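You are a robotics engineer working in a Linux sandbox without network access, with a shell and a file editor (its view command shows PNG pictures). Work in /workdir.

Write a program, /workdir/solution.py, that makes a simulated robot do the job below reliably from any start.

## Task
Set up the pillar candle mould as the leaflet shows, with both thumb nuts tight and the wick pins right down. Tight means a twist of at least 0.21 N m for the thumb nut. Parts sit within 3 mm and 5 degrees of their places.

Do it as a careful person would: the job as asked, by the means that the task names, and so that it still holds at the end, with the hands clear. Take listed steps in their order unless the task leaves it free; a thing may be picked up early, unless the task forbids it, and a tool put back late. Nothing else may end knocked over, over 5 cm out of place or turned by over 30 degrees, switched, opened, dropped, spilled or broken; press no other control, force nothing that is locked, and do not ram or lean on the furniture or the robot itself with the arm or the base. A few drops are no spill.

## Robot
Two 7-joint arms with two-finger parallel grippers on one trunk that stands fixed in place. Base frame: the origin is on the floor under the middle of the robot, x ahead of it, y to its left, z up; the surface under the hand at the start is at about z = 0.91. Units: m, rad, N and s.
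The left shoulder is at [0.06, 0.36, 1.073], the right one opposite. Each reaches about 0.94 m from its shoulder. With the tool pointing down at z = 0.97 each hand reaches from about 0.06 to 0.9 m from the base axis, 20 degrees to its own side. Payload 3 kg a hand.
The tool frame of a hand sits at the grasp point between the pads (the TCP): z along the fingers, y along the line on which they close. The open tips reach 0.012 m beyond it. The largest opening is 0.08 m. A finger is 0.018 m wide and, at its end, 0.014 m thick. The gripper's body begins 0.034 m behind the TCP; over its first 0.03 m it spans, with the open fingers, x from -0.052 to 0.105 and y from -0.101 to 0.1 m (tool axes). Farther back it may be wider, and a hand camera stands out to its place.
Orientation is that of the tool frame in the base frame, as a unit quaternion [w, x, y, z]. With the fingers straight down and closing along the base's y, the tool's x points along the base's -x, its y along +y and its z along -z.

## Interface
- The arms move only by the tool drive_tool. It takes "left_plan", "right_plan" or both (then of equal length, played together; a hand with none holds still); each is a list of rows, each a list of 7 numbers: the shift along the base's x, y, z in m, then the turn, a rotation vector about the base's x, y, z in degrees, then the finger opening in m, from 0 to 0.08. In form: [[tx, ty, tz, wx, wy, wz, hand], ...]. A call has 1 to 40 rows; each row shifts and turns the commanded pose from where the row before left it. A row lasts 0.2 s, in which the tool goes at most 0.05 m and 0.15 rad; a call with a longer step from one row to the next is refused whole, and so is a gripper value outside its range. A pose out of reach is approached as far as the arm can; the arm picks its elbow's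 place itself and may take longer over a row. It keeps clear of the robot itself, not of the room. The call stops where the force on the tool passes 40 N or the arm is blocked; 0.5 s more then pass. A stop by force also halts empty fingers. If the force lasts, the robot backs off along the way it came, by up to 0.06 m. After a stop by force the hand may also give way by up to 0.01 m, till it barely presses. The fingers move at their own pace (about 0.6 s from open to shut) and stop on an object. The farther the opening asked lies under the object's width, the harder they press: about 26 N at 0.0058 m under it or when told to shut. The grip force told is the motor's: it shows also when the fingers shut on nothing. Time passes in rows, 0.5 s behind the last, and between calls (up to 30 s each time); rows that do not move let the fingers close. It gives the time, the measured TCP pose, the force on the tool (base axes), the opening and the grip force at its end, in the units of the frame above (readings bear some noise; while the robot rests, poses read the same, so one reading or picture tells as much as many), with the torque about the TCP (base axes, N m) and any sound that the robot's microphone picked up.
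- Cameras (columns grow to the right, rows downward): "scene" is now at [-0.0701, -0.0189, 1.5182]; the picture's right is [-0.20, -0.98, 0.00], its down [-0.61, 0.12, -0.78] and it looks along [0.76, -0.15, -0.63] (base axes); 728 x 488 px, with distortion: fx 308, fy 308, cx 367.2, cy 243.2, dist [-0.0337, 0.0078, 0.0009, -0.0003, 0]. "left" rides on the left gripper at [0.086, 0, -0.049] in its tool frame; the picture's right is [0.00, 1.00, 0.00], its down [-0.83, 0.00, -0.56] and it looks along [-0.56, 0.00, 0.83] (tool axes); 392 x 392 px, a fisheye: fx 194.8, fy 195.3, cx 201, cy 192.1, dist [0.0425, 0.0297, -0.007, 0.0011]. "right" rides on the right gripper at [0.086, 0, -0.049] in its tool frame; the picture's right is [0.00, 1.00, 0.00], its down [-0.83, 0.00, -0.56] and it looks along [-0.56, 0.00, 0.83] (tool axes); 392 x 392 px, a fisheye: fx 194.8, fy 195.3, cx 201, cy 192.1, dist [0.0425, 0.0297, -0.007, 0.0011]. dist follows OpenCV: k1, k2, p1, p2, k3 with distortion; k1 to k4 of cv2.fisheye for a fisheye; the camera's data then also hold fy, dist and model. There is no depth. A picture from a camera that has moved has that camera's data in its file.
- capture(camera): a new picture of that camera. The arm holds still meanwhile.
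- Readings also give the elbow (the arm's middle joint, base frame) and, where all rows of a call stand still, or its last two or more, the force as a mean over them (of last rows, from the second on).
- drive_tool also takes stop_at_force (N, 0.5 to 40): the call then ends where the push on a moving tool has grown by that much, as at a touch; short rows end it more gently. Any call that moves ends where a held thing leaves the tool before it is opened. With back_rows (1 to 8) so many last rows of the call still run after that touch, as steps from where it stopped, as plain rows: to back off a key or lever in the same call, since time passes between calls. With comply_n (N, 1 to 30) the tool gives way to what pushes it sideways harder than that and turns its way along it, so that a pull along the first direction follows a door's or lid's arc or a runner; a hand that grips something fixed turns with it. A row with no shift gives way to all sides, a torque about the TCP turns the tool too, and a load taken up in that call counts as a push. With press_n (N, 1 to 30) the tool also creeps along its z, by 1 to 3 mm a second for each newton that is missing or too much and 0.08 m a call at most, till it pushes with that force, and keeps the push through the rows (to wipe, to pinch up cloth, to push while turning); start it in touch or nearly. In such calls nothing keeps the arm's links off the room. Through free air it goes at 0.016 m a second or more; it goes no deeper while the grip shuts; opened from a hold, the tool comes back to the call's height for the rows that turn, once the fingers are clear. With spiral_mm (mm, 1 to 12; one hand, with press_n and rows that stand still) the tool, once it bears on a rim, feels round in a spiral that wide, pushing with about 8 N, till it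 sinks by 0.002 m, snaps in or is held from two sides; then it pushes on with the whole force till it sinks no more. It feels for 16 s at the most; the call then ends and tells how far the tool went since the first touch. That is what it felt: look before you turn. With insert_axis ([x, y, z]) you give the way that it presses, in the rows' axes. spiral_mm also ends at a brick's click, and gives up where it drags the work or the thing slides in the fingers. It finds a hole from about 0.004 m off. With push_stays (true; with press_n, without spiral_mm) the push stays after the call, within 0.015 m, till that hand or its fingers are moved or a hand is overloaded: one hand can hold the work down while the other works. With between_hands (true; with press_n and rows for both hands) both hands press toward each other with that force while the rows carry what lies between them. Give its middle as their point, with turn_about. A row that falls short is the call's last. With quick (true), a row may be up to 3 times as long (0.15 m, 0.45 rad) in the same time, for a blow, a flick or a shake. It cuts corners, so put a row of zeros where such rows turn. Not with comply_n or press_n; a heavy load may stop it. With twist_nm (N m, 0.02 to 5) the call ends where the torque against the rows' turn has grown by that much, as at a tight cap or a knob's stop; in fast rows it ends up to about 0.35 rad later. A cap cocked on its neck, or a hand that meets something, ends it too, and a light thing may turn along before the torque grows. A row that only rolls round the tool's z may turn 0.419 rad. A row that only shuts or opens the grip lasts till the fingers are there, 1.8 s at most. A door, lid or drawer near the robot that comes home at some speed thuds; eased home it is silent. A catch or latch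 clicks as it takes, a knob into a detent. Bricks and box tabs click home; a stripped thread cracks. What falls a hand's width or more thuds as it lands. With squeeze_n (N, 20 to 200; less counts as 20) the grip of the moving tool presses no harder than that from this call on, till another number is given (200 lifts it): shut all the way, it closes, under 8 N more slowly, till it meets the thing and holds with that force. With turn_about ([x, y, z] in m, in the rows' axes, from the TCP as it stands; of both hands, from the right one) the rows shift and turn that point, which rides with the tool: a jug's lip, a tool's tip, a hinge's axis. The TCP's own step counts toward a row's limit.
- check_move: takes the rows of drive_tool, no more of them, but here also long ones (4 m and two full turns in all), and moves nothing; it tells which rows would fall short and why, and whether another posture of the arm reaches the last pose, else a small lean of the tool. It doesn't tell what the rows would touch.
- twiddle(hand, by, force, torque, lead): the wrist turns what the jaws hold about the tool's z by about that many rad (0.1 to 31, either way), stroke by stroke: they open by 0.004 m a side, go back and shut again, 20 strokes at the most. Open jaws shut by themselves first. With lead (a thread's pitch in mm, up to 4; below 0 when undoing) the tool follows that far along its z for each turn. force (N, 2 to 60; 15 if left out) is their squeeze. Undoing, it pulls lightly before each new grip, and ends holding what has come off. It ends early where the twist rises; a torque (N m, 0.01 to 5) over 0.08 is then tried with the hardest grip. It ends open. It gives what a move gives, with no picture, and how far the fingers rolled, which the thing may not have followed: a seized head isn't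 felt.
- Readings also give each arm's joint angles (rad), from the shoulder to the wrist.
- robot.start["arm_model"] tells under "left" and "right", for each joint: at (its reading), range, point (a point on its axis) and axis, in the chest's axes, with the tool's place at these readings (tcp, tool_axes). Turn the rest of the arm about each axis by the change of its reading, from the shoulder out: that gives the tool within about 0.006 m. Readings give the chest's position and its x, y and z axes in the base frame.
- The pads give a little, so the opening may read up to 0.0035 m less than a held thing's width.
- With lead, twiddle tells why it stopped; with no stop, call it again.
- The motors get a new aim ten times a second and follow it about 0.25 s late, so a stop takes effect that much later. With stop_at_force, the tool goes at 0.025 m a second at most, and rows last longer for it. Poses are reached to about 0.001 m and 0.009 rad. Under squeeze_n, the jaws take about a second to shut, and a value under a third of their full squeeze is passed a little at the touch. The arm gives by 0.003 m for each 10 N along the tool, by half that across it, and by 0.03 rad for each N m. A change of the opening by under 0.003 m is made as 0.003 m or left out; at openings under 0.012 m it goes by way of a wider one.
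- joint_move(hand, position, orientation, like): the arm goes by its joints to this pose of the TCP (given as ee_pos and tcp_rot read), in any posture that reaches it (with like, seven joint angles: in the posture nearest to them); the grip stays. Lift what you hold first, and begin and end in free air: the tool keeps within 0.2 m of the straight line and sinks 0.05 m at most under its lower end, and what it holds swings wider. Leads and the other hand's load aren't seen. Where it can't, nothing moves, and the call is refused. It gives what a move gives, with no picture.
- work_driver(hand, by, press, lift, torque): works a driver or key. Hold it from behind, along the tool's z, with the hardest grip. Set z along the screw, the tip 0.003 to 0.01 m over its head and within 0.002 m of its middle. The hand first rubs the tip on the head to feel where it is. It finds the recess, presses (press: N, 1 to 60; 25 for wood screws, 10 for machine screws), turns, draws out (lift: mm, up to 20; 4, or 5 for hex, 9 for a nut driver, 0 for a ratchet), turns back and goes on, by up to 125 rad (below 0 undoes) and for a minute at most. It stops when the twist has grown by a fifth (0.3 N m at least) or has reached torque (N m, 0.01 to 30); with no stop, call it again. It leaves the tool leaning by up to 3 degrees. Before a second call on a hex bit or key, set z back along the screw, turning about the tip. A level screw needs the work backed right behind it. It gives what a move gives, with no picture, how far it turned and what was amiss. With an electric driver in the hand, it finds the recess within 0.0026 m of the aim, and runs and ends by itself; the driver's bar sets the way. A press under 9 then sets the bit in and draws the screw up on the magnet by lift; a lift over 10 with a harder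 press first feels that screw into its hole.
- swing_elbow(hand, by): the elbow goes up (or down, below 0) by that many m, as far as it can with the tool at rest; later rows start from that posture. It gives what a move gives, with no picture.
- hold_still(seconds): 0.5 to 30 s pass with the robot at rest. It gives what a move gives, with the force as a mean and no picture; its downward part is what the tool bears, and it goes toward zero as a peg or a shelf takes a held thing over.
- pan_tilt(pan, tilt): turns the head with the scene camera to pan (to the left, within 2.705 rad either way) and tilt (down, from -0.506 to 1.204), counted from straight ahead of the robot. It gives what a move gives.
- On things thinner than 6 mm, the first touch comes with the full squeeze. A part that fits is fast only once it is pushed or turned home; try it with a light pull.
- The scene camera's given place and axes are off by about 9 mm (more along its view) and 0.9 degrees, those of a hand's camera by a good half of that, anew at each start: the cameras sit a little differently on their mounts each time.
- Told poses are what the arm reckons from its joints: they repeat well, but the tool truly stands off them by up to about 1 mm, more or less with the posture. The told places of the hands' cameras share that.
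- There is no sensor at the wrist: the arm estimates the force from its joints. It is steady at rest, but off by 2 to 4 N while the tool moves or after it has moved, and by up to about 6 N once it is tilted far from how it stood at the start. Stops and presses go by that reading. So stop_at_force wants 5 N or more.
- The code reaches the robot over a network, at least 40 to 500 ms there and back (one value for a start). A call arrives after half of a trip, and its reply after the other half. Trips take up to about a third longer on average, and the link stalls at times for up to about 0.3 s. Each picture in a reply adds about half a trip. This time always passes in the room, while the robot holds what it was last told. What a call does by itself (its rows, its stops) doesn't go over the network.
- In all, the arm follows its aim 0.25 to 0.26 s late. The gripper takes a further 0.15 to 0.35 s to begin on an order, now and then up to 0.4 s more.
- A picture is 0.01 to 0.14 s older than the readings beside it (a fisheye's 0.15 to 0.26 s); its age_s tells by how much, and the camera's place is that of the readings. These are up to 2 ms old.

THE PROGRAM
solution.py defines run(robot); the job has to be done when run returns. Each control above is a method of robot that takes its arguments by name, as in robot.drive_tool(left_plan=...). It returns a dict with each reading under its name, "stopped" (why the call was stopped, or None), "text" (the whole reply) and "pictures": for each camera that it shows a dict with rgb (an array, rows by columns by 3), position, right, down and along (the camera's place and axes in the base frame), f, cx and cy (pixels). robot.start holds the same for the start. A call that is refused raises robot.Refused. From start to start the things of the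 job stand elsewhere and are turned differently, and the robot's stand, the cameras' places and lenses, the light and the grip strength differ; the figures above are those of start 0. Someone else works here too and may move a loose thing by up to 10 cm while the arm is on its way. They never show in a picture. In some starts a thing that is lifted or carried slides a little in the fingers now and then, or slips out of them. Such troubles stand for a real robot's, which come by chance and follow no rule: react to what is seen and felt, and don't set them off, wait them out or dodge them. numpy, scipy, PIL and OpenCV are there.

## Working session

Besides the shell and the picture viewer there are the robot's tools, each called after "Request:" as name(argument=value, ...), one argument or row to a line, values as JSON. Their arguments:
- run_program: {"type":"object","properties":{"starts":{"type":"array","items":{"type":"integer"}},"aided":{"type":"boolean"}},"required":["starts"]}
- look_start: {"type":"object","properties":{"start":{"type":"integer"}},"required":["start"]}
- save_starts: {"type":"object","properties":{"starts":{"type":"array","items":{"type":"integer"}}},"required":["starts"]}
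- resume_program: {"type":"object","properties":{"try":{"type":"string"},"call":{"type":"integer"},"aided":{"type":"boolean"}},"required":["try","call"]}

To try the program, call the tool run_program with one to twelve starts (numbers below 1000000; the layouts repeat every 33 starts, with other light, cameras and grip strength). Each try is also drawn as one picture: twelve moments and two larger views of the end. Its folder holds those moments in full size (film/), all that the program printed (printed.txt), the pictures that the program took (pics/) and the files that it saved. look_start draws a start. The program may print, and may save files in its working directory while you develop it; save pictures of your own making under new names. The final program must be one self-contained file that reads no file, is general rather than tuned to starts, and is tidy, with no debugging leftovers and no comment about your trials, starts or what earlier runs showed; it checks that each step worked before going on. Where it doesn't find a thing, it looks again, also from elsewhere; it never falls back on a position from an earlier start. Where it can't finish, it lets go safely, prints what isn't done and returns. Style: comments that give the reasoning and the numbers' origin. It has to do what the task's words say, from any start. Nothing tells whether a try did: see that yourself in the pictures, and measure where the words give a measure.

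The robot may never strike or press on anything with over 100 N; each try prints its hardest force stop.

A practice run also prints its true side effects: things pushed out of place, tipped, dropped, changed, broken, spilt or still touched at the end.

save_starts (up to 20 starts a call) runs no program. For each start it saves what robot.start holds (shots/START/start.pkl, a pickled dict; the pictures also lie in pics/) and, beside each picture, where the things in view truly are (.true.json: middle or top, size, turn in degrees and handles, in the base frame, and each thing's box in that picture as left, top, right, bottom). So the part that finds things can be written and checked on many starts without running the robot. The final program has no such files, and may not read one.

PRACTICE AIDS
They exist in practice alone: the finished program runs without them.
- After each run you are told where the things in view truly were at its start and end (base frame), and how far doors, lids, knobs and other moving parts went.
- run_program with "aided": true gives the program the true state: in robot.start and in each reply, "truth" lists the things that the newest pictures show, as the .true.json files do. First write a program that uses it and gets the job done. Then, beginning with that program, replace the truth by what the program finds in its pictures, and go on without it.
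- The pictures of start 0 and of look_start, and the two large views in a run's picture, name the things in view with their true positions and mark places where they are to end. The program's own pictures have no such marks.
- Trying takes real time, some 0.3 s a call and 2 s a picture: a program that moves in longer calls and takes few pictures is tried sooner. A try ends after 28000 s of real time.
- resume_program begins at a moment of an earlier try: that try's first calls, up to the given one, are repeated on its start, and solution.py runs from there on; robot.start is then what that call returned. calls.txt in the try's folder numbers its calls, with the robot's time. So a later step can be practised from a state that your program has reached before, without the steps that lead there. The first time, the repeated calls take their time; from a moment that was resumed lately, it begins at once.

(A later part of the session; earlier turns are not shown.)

```bash
cd /workdir && cat src/10_shapes.py src/20_vision.py
```

```text
"""Set up the pillar candle mould: cones, tubes, clamp bar, thumb nuts, wick pins.

Every part is found in the pictures of the hand cameras: first roughly by its colour, then
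closely by fitting its outline.  The right hand assembles; the left one only brings near what
the right one cannot reach.  Lengths are in metres and angles in degrees.
"""
from itertools import islice, product
from typing import NamedTuple

import cv2
import numpy as np
from scipy.spatial.transform import Rotation

# ---------------------------------------------------------------------------------------------
# The parts.  Sizes are those of the mould kit, measured on it; heights count from a part's foot.
# ---------------------------------------------------------------------------------------------
TABLE = 0.910                      # the worktop's height, from the robot's description
SIZES = ("narrow", "medium", "wide")
CONE_COLOUR = dict(zip(SIZES, ("red", "yellow", "blue")))       # as the leaflet pairs them
CONE_RADIUS = dict(zip(SIZES, (0.0220, 0.0255, 0.0290)))
TUBE_RADIUS = dict(zip(SIZES, (0.0210, 0.0245, 0.0280)))
POCKET_RADIUS = dict(zip(SIZES, (0.0231, 0.0267, 0.0303)))      # at the rim of the chamfer
POCKET_AT = dict(zip(SIZES, (-0.064, 0.0, 0.064)))              # along the plate, from its middle
STUD_AT = (-0.106, 0.106)
PLATE_HEIGHT, STUD_HEIGHT = 0.018, 0.136
FLANGE_HEIGHT, CONE_HEIGHT, TUBE_HEIGHT = 0.014, 0.024, 0.080
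BAR_HEIGHT, NUT_HEIGHT, NUT_RADIUS = 0.012, 0.015, 0.0147
PIN_SHAFT, PIN_LENGTH, PIN_HEAD_RADIUS = 0.101, 0.119, 0.00675  # the length up to the head's chamfer
WICK_HOLE_RADIUS = 0.0039                                       # in the bar, at the rim of the chamfer
PINS_IN_HOLDER = [(x, 0, 0.006) for x in (-0.045, 0, 0.045)]    # their feet, in the holder's frame
LEAFLET_LEAN = 29
# Where each part's foot ends up, above the plate's foot: the parts stack on one another.
CONE_SEAT = PLATE_HEIGHT - 0.006                                # the pockets are 6 mm deep
TUBE_SEAT = CONE_SEAT + FLANGE_HEIGHT
BAR_SEAT = TUBE_SEAT + TUBE_HEIGHT
NUT_SEAT = BAR_SEAT + BAR_HEIGHT
PIN_SEAT = NUT_SEAT - PIN_SHAFT                                 # the head rests on the bar
# The tilts at which a fallen part can come to rest on the worktop; a pin lies on its head and its tip.
FALLEN = {"cone": (90, 180), "nut": (90, 180), "tube": (90,), "pin": (87.2,)}
PITCH = 0.00125                                                 # of the M8 studs
THREAD = 0.007                     # a nut slides down its stud to this far over the bar; then the thread bites

X, Y, Z = np.eye(3)


def turn(axis, degrees):
    return Rotation.from_rotvec(np.radians(degrees) * np.asarray(axis, float)).as_matrix()


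def wrap(degrees):
    return (degrees + 180) % 360 - 180


def heading(vector):
    return np.degrees(np.arctan2(vector[1], vector[0]))


def angle_between(a, b):
    return np.degrees(np.arctan2(np.linalg.norm(np.cross(a, b)), np.dot(a, b)))


def unit(v):
    return v / (np.linalg.norm(v, axis=-1, keepdims=True) + 1e-12)


def ramp(value, zero, one):
    return np.clip((value - zero) / (one - zero), 0, 1)


class Solid:
    """An upright cylinder (no width given) or box in its part's own frame."""

    def __init__(self, half_length, bottom, top, half_width=None, x=0.0):
        self.round = half_width is None
        self.centre = np.array([x, 0, (bottom + top) / 2])
        self.half = np.array([half_length, half_width or half_length, (top - bottom) / 2])

    def entry(self, eye, points, grow):
        """For rays from eye through points: how far along each enters (1 = at its point), or inf."""
        o, d, half = eye - self.centre, points - eye + 1e-12, self.half + grow
        a, b = (-half - o) / d, (half - o) / d
        near, far = np.minimum(a, b).max(1), np.maximum(a, b).min(1)
        if self.round:
            dd, od = (d[:, :2] ** 2).sum(1), d[:, :2] @ o[:2]
            room = od ** 2 - dd * (o[:2] @ o[:2] - half[0] ** 2)
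            root = np.sqrt(np.maximum(room, 0))
            near = np.maximum(near, (-od - root) / dd)
            far = np.where(room > 0, np.minimum(far, (-od + root) / dd), -np.inf)
        return np.where((near < far) & (far > 0), near, np.inf)

    def edges(self, eye, spacing):
        """Points and tangents on all the curves that may bound the solid as seen from eye."""
        c, h = self.centre, self.half
        if not self.round:
            return [segment(c + h * (s * u + t * v - w), c + h * (s * u + t * v + w), spacing)
                    for u, v, w in ((X, Y, Z), (Y, Z, X), (Z, X, Y)) for s in (-1, 1) for t in (-1, 1)]
        curves = [circle(c + s * h[2] * Z, h[0], spacing) for s in (-1, 1)]
        away = np.linalg.norm((eye - c)[:2])
        if away > h[0]:
            for side in (-1, 1):
                rim = c + turn(Z, heading(eye - c) + side * np.degrees(np.arccos(h[0] / away))) @ X * h[0]
                curves.append(segment(rim - h[2] * Z, rim + h[2] * Z, spacing))
        return curves


def segment(a, b, spacing):
    count = int(np.clip(np.linalg.norm(b - a) / spacing, 1, 50))
    return a + (b - a) * (np.arange(count)[:, None] + 0.5) / count, np.tile(unit(b - a), (count, 1))


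def circle(centre, radius, spacing):
    count = int(np.clip(2 * np.pi * radius / spacing, 12, 60))
    t = np.arange(count) * 2 * np.pi / count
    out = np.stack([np.cos(t), np.sin(t), 0 * t], 1)
    return centre + radius * out, np.cross(Z, out)


def solids_of(kind, size):
    if kind == "cone":
        r = CONE_RADIUS[size]
        return [Solid(r, 0.0008, FLANGE_HEIGHT), Solid(r - 0.0042, FLANGE_HEIGHT - 0.001, 0.021),
                Solid(r - 0.0055, 0.020, CONE_HEIGHT)]
    if kind == "tube":
        return [Solid(TUBE_RADIUS[size], 0, TUBE_HEIGHT)]
    return {"plate": [Solid(0.125, 0, PLATE_HEIGHT, 0.042)] + [Solid(0.004, 0, STUD_HEIGHT, x=x) for x in STUD_AT],
            "bar": [Solid(0.120, 0, BAR_HEIGHT, 0.010)],
            "nut": [Solid(NUT_RADIUS, 0.004, NUT_HEIGHT), Solid(0.008, 0, 0.005)],
            "pin": [Solid(PIN_HEAD_RADIUS, PIN_SHAFT, PIN_LENGTH), Solid(0.00185, 0, PIN_SHAFT + 0.001)],
            "holder": [Solid(0.070, 0, 0.045, 0.025)],
            "leaflet": [Solid(0.003, 0, 0.305, 0.22)]}[kind]      # an A3 sheet, with 1 cm to spare each side


class Thing:
    """A part: p is the middle of its foot, R its axes (x along it, z up when it stands)."""

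    def __init__(self, kind, size=None, p=(0, 0, TABLE), R=np.eye(3)):
        self.kind, self.size = kind, size
        self.colour = CONE_COLOUR[size] if kind == "cone" else kind
        self.name = f"{size} {kind}" if size else kind
        self.p, self.R = np.array(p, float), np.array(R)
        self.solids = solids_of(kind, size)
        self.sighted = 0           # how many points of its outline the last fit had in sight ...
        self.support = 0.0         # ... and what share of them it found in the pictures
        self.seat = None           # where its foot belongs, in the plate's frame
        self.failed = []           # poses in which the hand did not get hold of it, or did not get it to its seat
        self.rims = {}             # the open holes in its top: place along it, and radius
        if kind in ("plate", "bar"):
            self.rims = {POCKET_AT[s]: POCKET_RADIUS[s] if kind == "plate" else WICK_HOLE_RADIUS for s in SIZES}

    def moved(self, p, R=None):
        copy = Thing(self.kind, self.size, p, self.R if R is None else R)
        copy.rims, copy.failed = self.rims, self.failed
        return copy

    def become(self, copy):
        self.p, self.R, self.support, self.sighted = copy.p, copy.R, copy.support, copy.sighted

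    def carried(self, before, after):
        """A copy that has gone along with another thing from before to after."""
        return self.moved(after.world(before.local(self.p)), after.R @ before.R.T @ self.R)

    def centred(self, middle, R=None):
        R = self.R if R is None else R
        return self.moved(middle - R @ self.solids[0].centre, R)

    def resting(self, R):
        """A copy with these axes that touches the worktop, with its middle over this one's."""
        copy = self.centred(self.middle, R)
        return copy.moved(copy.p + (TABLE - (copy.p[2] if copy.tilt < 1 else copy.heights()[0])) * Z)

    def world(self, local):
        return self.p + np.asarray(local) @ self.R.T

    def local(self, world):
        return (world - self.p) @ self.R

    @property
    def middle(self):
        """The middle of the main solid, which is the one that the fingers take."""
        return self.world(self.solids[0].centre)

    @property
    def tilt(self):
        return angle_between(self.R[:, 2], Z)

    @property
    def has_heading(self):
        return not self.solids[0].round or 5 < self.tilt < 175

    @property
    def width(self):
        """What the fingers close on."""
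        return 2 * self.solids[0].half[1]

    def heights(self):
        balls = self.cloud()
        return (balls[:, 2] - balls[:, 3]).min(), (balls[:, 2] + balls[:, 3]).max()

    def entry(self, eye, points, grow=-0.00015):
        eye, points = self.local(eye), self.local(points)
        return np.min([solid.entry(eye, points, grow) for solid in self.solids], 0)

    def outline(self, eye, spacing):
        """The edges that show from eye: points, tangents, outward normals of their sight planes,
        and which of them are plain steps of brightness rather than the border of a colour."""
        eye, found = self.local(eye), []
        for solid in self.solids[:1 if self.kind == "pin" else None]:             # a pin's shaft mirrors the room
            if solid is not self.solids[0] and solid.half[0] < 0.6 * spacing:     # too thin to show two edges
                continue
            points, tangents = (np.vstack(part) for part in zip(*solid.edges(eye, spacing)))
            keep = np.all([np.isinf(other.entry(eye, points, -0.00015)) for other in self.solids], 0)
            if self.kind == "plate":               # its foot blends into its shadow; the studs' tips are rounded
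                keep &= (points[:, 2] > PLATE_HEIGHT - 1e-6) & (points[:, 2] < STUD_HEIGHT - 0.003)
            found.append((points[keep], tangents[keep], points[keep] - solid.centre, np.full(keep.sum(), self.kind == "plate")))
        for x, radius in self.rims.items():
            centre = np.array([x, 0, 2 * self.solids[0].half[2]])
            points, tangents = circle(centre, radius, spacing)
            if self.kind == "plate" or radius > 2 * spacing:
                found.append((points, tangents, points - centre, np.ones(len(points), bool)))
        points, tangents, outward, plain = (np.concatenate(part) for part in zip(*found))
        normals = unit(np.cross(tangents, points - eye))
        normals *= np.sign((normals * outward).sum(1))[:, None]
        return self.world(points), tangents @ self.R.T, normals @ self.R.T, plain

    def cloud(self):
        """Balls (x, y, z, radius) that cover the part's skin, for clearance tests."""
        balls = []
        for solid in self.solids:
            c, h = solid.centre, solid.half
            if solid.round and h[0] < 0.005:
                points, radius = np.linspace(c - h[2] * Z, c + (h[2] - 0.002) * Z, int(h[2] / 0.003) + 2), h[0]
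            elif solid.round:
                levels = np.linspace(-h[2], h[2], int(h[2] / 0.008) + 2)
                points, radius = np.vstack([circle(c + z * Z, h[0], 0.009)[0] for z in levels]), 0.0
            else:
                ticks = [np.linspace(-k, k, int(k / 0.006) + 2) for k in h]
                grid = np.stack(np.meshgrid(*ticks), -1).reshape(-1, 3)
                points, radius = c + grid[(abs(grid) > h - 1e-9).any(1)], 0.0
            balls.append(np.column_stack([self.world(points), np.full(len(points), radius)]))
        return np.vstack(balls)


# ---------------------------------------------------------------------------------------------
# The hand, in its tool frame (from the robot's description; boxes as x0, x1, y0, y1, z0, z1).
# ---------------------------------------------------------------------------------------------
HAND_BODY = [(-0.024, 0.024, -0.102, 0.102, -0.060, -0.034),    # the body, slimmer at its foot
             (-0.032, 0.032, -0.104, 0.104, -0.125, -0.060),    # with the plug on top
             (-0.040, 0.040, -0.092, 0.000, -0.155, -0.105),    # the grip on the wrist
             (-0.053, 0.000, -0.018, 0.018, -0.080, -0.034),    # the block on its back
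             (0.066, 0.106, -0.020, 0.020, -0.075, -0.034),     # the camera ...
             (0.020, 0.080, -0.008, 0.008, -0.100, -0.050),     # ... and its stalk
             (-0.044, 0.044, -0.044, 0.044, -0.280, -0.105)]    # the wrist


def finger_boxes(opening):
    """A finger is 18 mm wide and 15 mm thick at its end, and spreads out towards the body."""
    gap = opening / 2
    return [(-wide, wide, *sorted((side * gap, side * (gap + thick))), back, front)
            for side in (-1, 1) for wide, thick, back, front in ((0.009, 0.015, -0.008, 0.012), (0.011, 0.027, -0.034, -0.008))]


# ---------------------------------------------------------------------------------------------
# Seeing
# ---------------------------------------------------------------------------------------------
CAMERA_PLACE = np.array([0.086, 0, -0.049])                    # in the tool frame, as described
CAMERA_AXES = np.array([[0, 1, 0], [-0.8272, 0, -0.5619], [-0.5619, 0, 0.8272]]).T
WORKTOP = (0.40, 1.06, -0.72, 0.30)                            # x and y range that the arms can work in
CELL = 0.002                                                   # of the maps on which parts are sought

# The parts' colours against the worktop's, as the hand cameras show them.
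PAINT = {"red": (0.64, 0.26, 0.24), "yellow": (0.72, 0.60, 0.24), "blue": (0.25, 0.36, 0.61),
         "nut": (0.73, 0.59, 0.28), "bar": (0.49, 0.78, 0.59), "holder": (0.76, 0.62, 0.48)}
# Edges are sought in the mix of red, green and blue in which a part's own colour cancels, so that
# its shading makes none.  The clear tubes only tint what is behind them.  The pins' heads are
# dark, which against the green bar shows in the green alone.
EDGE_MIX = {name: 1.2 * unit(np.multiply(rgb, sum(rgb) / np.dot(rgb, rgb)) - 1) for name, rgb in PAINT.items()}
EDGE_MIX.update(tube=np.array([-1, 0, 1]), pin=np.array([0, -0.6, 0]))


class View:
    """A hand camera's picture with its pose.  mount (shift, turn) corrects the camera's seat."""

    def __init__(self, picture, tcp, opening, mount):
        self.focal = np.array([picture["f"], picture["fy"]])
        self.centre = np.array([picture["cx"], picture["cy"]])
        self.dist, self.mount = np.array(picture["dist"]), mount
        u, _, vt = np.linalg.svd(np.array([picture["right"], picture["down"], picture["along"]]).T)
        self.told_axes = u @ vt                    # told with one decimal more than the tool's turn
        self.tcp, self.tool = np.array(tcp), self.told_axes @ CAMERA_AXES.T
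< truncated lines 290-368 >
...gs):
        away = np.linalg.norm(thing.middle - eye)
        if away < 0.55:                            # beyond that a pixel spans 3 mm
            outline = thing.outline(eye, 3 * away / view.focal[0])
            parts.append((np.full(len(outline[0]), index), *outline))
    if not sum(len(part[0]) for part in parts):
        return None
    owner, points, tangents, normals, plain = (np.concatenate(part) for part in zip(*parts))
    pixels = view.project(points)
    seen = sample(view.clear, pixels[None])[0] > 0.99
    for other in scene:
        foreign = seen & (owner != (things.index(other) if other in things else -1))
        if foreign.any():
            seen[foreign] = other.entry(eye, points[foreign], -0.0005) > 0.999
    if not seen.any():
        return None
    owner, points, tangents, normals, plain, pixels = (a[seen] for a in (owner, points, tangents, normals, plain, pixels))
    along = unit(view.project(points + 0.0005 * tangents) - pixels)
    across = (view.project(points + 0.0005 * normals) - pixels) / 0.0005
    across -= along * (across * along).sum(1, keepdims=True)
    scale = np.linalg.norm(across, axis=1)
    steps = np.arange(-reach - 1.5, reach + 1.6, 0.5)
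    line = pixels[:, None] + steps[None, :, None] * unit(across)[:, None]
    profile = sum(sample(view.rgb, line + k * along[:, None], cv2.INTER_CUBIC) for k in (-1, 0, 1)) / 3
    drop, steps = profile[:, :-4] - profile[:, 4:], steps[2:-2]
    strength = np.linalg.norm(drop, axis=2) / 2    # bare metal may be lighter or darker than the worktop
    for index, thing in enumerate(things):
        own = (owner == index) & ~plain
        if own.any() and thing.colour in EDGE_MIX:
            strength[own] = drop[own] @ EDGE_MIX[thing.colour]
        if own.any() and thing.colour in PAINT:    # the part's colour has to lie inside the edge
            strength[own] *= cv2.blur(sample(view.likeness(thing.colour), line[own, :-4]), (5, 1)) > 0.15
    strength *= sample(view.clear, line[:, 2:-2]) > 0.99
    best = (strength * np.exp(-0.5 * (steps / (1.3 * reach)) ** 2)).argmax(1)
    found = (best > 0) & (best < len(steps) - 1)
    rows, best = np.arange(len(best)), np.clip(best, 1, len(steps) - 2)
    before, peak, after = (strength[rows, best + k] for k in (-1, 0, 1))
    offset = steps[best] + np.clip(0.25 * (before - after) / (before - 2 * peak + after - 1e-9), -0.5, 0.5)
    offset += 0.25 * ~plain                        # the light worktop bleeds a quarter pixel over a part
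    found &= peak > np.array([0.025 if thing.kind in ("tube", "plate") else 0.05 for thing in things])[owner]
    return owner, points, normals * scale[:, None], offset, found


SLIDE = np.eye(6)[[0, 1]]                          # motions (shift, turn) of a round part on the worktop
SLIDE_AND_TURN = np.eye(6)[[0, 1, 5]]              # and of a long one
LIFT, ANY_MOTION = np.eye(6)[[2]], np.eye(6)


def fit(views, groups, scene, reaches=(6, 4, 2.5, 2), mounts=()):
    """Move groups of things, and the cameras' seats, until the outlines lie on the pictures' edges.

    groups holds (things, motions): the things of a group move as one, by the given motions about
    the first one's middle.  Robust least squares, with the search narrowing from round to round.
    """
    things = [thing for members, _ in groups for thing in members]
    group_of = np.array([g for g, (members, _) in enumerate(groups) for _ in members])
    first = np.cumsum([0] + [len(motions) for _, motions in groups] + [6] * len(mounts))
    # A pixel of doubt per edge point weighs against 2 cm or 0.2 rad of doubt about a motion.
    damping = np.concatenate([abs(motions) @ np.repeat([50.0, 5.0], 3) for _, motions in groups]
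                             + [np.repeat([100.0, 50.0], 3)] * len(mounts)) ** 2
    for reach in reaches:
        jacobians, offsets, seen, hits = [], [], np.zeros(len(things)), np.zeros(len(things))
        for view in views:
            match = match_edges(view, things, scene, reach)
            if match is None:
                continue
            owner, points, gain, offset, found = match
            seen += np.bincount(owner, minlength=len(things))
            near = abs(offset) < np.maximum(1.2, 0.0009 * np.linalg.norm(gain, axis=1))    # close up, the chamfers show
            hits += np.bincount(owner[found & near], minlength=len(things))
            jacobian = np.zeros((len(owner), first[-1]))
            for g, (members, motions) in enumerate(groups):
                own = group_of[owner] == g
                lever = np.cross(points[own] - members[0].middle, gain[own])
                jacobian[own, first[g]:first[g + 1]] = np.hstack([gain[own], lever]) @ motions.T
            for m, mount in enumerate(mounts, len(groups)):
                if mount is view.mount:
                    lever = np.cross(points - view.eye, gain)
                    jacobian[:, first[m]:first[m + 1]] = -np.hstack([gain @ view.told_axes, lever @ view.told_axes])
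            jacobians.append(jacobian[found])
            offsets.append(offset[found])
        for thing, hit, count in zip(things, hits, seen):
            thing.support, thing.sighted = hit / max(count, 15), count         # a few points prove nothing
        if not jacobians:
            return
        jacobian, offset, step = np.vstack(jacobians), np.concatenate(offsets), np.zeros(first[-1])
        for width in np.array([1, 0.5, 0.25, 0.25, 0.25]) * reach:
            weighted = jacobian.T / (1 + ((offset - jacobian @ step) / width) ** 2)
            step = np.linalg.solve(weighted @ jacobian + np.diag(damping), weighted @ offset)
        for g, (members, motions) in enumerate(groups):
            motion, pivot = step[first[g]:first[g + 1]] @ motions, members[0].middle
            rotation = Rotation.from_rotvec(motion[3:]).as_matrix()
            for thing in members:
                thing.p, thing.R = pivot + rotation @ (thing.p - pivot) + motion[:3], rotation @ thing.R
        for m, mount in enumerate(mounts, len(groups)):
            mount += step[first[m]:first[m + 1]]


class Map:
    """A grid over the worktop, on which pictures are laid out as seen at some height."""

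    def __init__(self, bounds=WORKTOP):
        self.xy = np.stack(np.meshgrid(np.arange(*bounds[:2], CELL), np.arange(*bounds[2:], CELL)), -1)
        self.top = np.ones(self.xy.shape[:2], np.uint8)        # 1 on the worktop

    def find_top(self, views):
        """The worktop is the hull of the largest pale patch; the wall beyond it has the tubes' tint."""
        pale = self.mean(views, [view.rgb.min(2) for view in views], 0) > 0.75
        pale = cv2.morphologyEx(pale.astype(np.uint8), cv2.MORPH_OPEN, np.ones((9, 9), np.uint8))
        patches = cv2.findContours(pale, cv2.RETR_EXTERNAL, cv2.CHAIN_APPROX_SIMPLE)[0]
        if patches:
            self.top = cv2.fillConvexPoly(0 * pale, cv2.convexHull(max(patches, key=cv2.contourArea)), 1)

    def lay(self, view, image, height):
        """The image on the level at height, and how much each cell counts: near and unhidden ones most."""
        points = np.dstack([self.xy, np.full(self.xy.shape[:2], TABLE + height)])
        pixels = view.project(points)
        weight = sample(view.clear, pixels) * np.minimum(0.3 / np.linalg.norm(points - view.eye, axis=2), 1) ** 3
        return sample(image, pixels), weight.astype(np.float32)

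    def mean(self, views, images, height):
        layers = [self.lay(view, image, height) for view, image in zip(views, images)]
        return sum(value * weight for value, weight in layers) / (sum(weight for _, weight in layers) + 0.03)

    def colour(self, views, colour, height):
        """The views' mean likeness.  Only what truly is at that height adds up; drawings do not."""
        return self.top * self.mean(views, [view.likeness(colour) for view in views], height)

    def grain(self, views, height):
        """The views' mean edge direction, as cosine and sine of twice its angle, so that light-to-dark
        and dark-to-light agree."""
        total, weights = 0, 0.03
        for view in views:
            grey, weight = self.lay(view, np.log(view.rgb.mean(2)), height)
            dx, dy = (cv2.Sobel(cv2.GaussianBlur(grey, (0, 0), 0.7), cv2.CV_32F, k, 1 - k, scale=1 / 8) for k in (1, 0))
            weight = cv2.erode(weight, np.ones((5, 5), np.uint8))
            total = total + np.dstack([dx * dx - dy * dy, 2 * dx * dy]) * (weight / (dx * dx + dy * dy + 0.02 ** 2))[..., None]
            weights = weights + weight
        return cv2.GaussianBlur(total / weights[..., None], (0, 0), 0.8)

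    def distance(self, thing):
        """Of each cell from a thing's main solid, level with that solid's middle."""
        points = np.dstack([self.xy, np.full(self.xy.shape[:2], thing.middle[2])])
        solid = thing.solids[0]
        q = abs(thing.local(points) - solid.centre)
        if solid.round:
            q[..., 0], q[..., 1] = np.hypot(q[..., 0], q[..., 1]), 0
        return np.linalg.norm(np.maximum(q - solid.half, 0), axis=2)

    def peak(self, score):
        index = np.unravel_index(score.argmax(), score.shape)
        return float(score[index]), np.append(self.xy[index], TABLE)


def stencil(thing, margin):
    """Plus over a thing's footprint, minus over a band round it: a blob of just that size scores 1."""
    solid = thing.solids[0]
    span = np.ceil((np.linalg.norm(solid.half) + 2 * margin) / CELL) * CELL
    distance = Map((-span, span + CELL / 2, -span, span + CELL / 2)).distance(
        thing.moved(thing.p - thing.middle * [1, 1, 0]))
    inside, band = distance == 0, (distance > margin) & (distance < 2 * margin)
    return (inside / inside.sum() - band / band.sum()).astype(np.float32)


def plate_stencil(yaw):
    """The directions of the plate's top edges and pocket rims, in the form that Map.grain gives."""
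    span = int(0.135 / CELL)
    corners = [np.array([0.125 * a, 0.042 * b, 0]) for a, b in ((-1, -1), (1, -1), (1, 1), (-1, 1))]
    curves = [segment(corners[k - 1], corners[k], CELL) for k in range(4)]
    curves += [circle(POCKET_AT[size] * X, POCKET_RADIUS[size] - 0.001, CELL) for size in SIZES]
    points, tangents = (np.vstack(part) @ turn(Z, yaw).T for part in zip(*curves))
    kernel = np.zeros((2 * span + 1, 2 * span + 1, 2), np.float32)
    cells, (tx, ty) = np.round(points / CELL).astype(int) + span, tangents.T[:2]
    np.add.at(kernel, (cells[:, 1], cells[:, 0]), np.stack([ty * ty - tx * tx, -2 * tx * ty], 1) / len(points))
    return kernel


def correlate(image, kernel):
    return cv2.filter2D(image, -1, kernel, borderType=cv2.BORDER_CONSTANT)


def seek(views, thing, grid, known, count=1):
    """The count likeliest places on the grid, off the known things, of a thing at its present
    height and tilt: (score, thing)."""
    if thing.kind == "plate":
        grain = grid.grain(views, PLATE_HEIGHT)
        options = [(turn(Z, yaw), sum(correlate(grain[..., k], plate_stencil(yaw)[..., k]) for k in (0, 1)))
                   for yaw in range(0, 360, 3)]
    else:
        levels = (-0.036, -0.01, 0.02) if thing.kind == "tube" and not thing.has_heading else (0,)
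        likeness = np.mean([grid.colour(views, thing.colour, thing.middle[2] - TABLE + level) for level in levels], 0)
        turns = [turn(Z, yaw) @ thing.R for yaw in range(0, 180 if thing.has_heading else 1, 12 if thing.solids[0].round else 3)]
        options = [(R, correlate(likeness.astype(np.float32), stencil(thing.moved(thing.p, R), 0.008))) for R in turns]
    scores, results = np.array([score for _, score in options]), []
    least = thing.solids[0].half[:2].min()
    free = np.all([grid.distance(other) > 0.6 * least for other in known] + [np.ones(scores.shape[1:], bool)], 0)
    for _ in range(count):
        best = (scores * free).reshape(len(options), -1).max(1).argmax()
        score, place = grid.peak(scores[best] * free)
        results.append((score, thing.centred(np.append(place[:2], thing.middle[2]), options[best][0])))
        free &= grid.distance(results[-1][1]) > least
    return results


def line_strength(view, points, aside):
    """How clearly a thin line, lighter or darker than both its sides, runs through each of an (n, m, 3) array of points."""
    left, middle, right = (sample(view.rgb, view.project(points + k * aside)) for k in (-1, 0, 1))
    strength = np.linalg.norm(middle - (left + right) / 2, axis=2) - np.linalg.norm(left - right, axis=2) / 2
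    return np.clip(strength, 0, 0.12) * (sample(view.clear, view.project(points)) > 0.99)


def turn_to_shaft(views, pin, span):
    """Turn a lying pin about its head, by up to span either way, to where its shaft shows."""
    turns = np.array([turn(Z, yaw) @ pin.R for yaw in np.arange(-span, span, 0.5)])
    points = pin.middle - turns[:, None, :, 2] * np.arange(0.014, PIN_SHAFT + 0.008, 0.002)[:, None]
    aside = 0.0045 * unit(np.cross(Z, turns[:, None, :, 2]))
    strengths = sum(line_strength(view, points, aside) for view in views).mean(1)
    found = pin.centred(pin.middle, turns[strengths.argmax()])
    pin.p, pin.R = found.p, found.R


def find_leaflet(views):
    """The leaflet, as the leaning plane on which the pictures' ink agrees best, or None."""
    def ink(view):
        grey, clear = np.log(view.rgb.min(2)), view.clear
        fine, coarse = (cv2.GaussianBlur(grey * clear, (0, 0), k) / (cv2.GaussianBlur(clear, (0, 0), k) + 1e-3) for k in (3, 9))
        return np.clip(fine - coarse, -0.1, 0.1)

    def agreement(x, yaw):
        """For each upright strip of the plane, the mean product of the ink in pairs of pictures."""
        sheet = Thing("leaflet", p=(x, np.mean(WORKTOP[2:]), TABLE), R=turn(Z, yaw) @ turn(Y, LEAFLET_LEAN))
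        points = sheet.world(np.stack(np.meshgrid(0, across, np.arange(0.01, 0.29, 0.012)), -1)[:, 0])
        values, weights = [], []
        for view, image in zip(views, inks):
            pixels = view.project(points)
            weights.append(sample(view.clear, pixels) * np.minimum(0.35 / np.linalg.norm(points - view.eye, axis=2), 1) ** 2)
            values.append(sample(image, pixels) * weights[-1])
        pairs = [np.sum(a, 0) ** 2 - np.sum(np.square(a), 0) for a in (values, weights)]
        strips = np.convolve((pairs[0] / (pairs[1] + 0.3)).mean(1), np.ones(41) / 41, "same")      # the sheet's width
        return strips.max(), x, yaw, sheet.moved(sheet.world(across[strips.argmax()] * Y))

    inks, across = [ink(view) for view in views], np.arange(-0.45, 0.45, 0.01)
    coarse = [agreement(x, yaw) for x in np.arange(0.70, 1.02, 0.012) for yaw in range(-20, 21, 5)]
    _, x0, yaw0, _ = max(coarse, key=lambda result: result[0])
    score, _, _, sheet = max((agreement(x0 + x, yaw0 + yaw) for x in np.linspace(-0.008, 0.008, 5) for yaw in (-3, -1.5, 0, 1.5, 3)),
                             key=lambda result: result[0])
    return sheet if score > 2 * np.median([result[0] for result in coarse]) else None
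```

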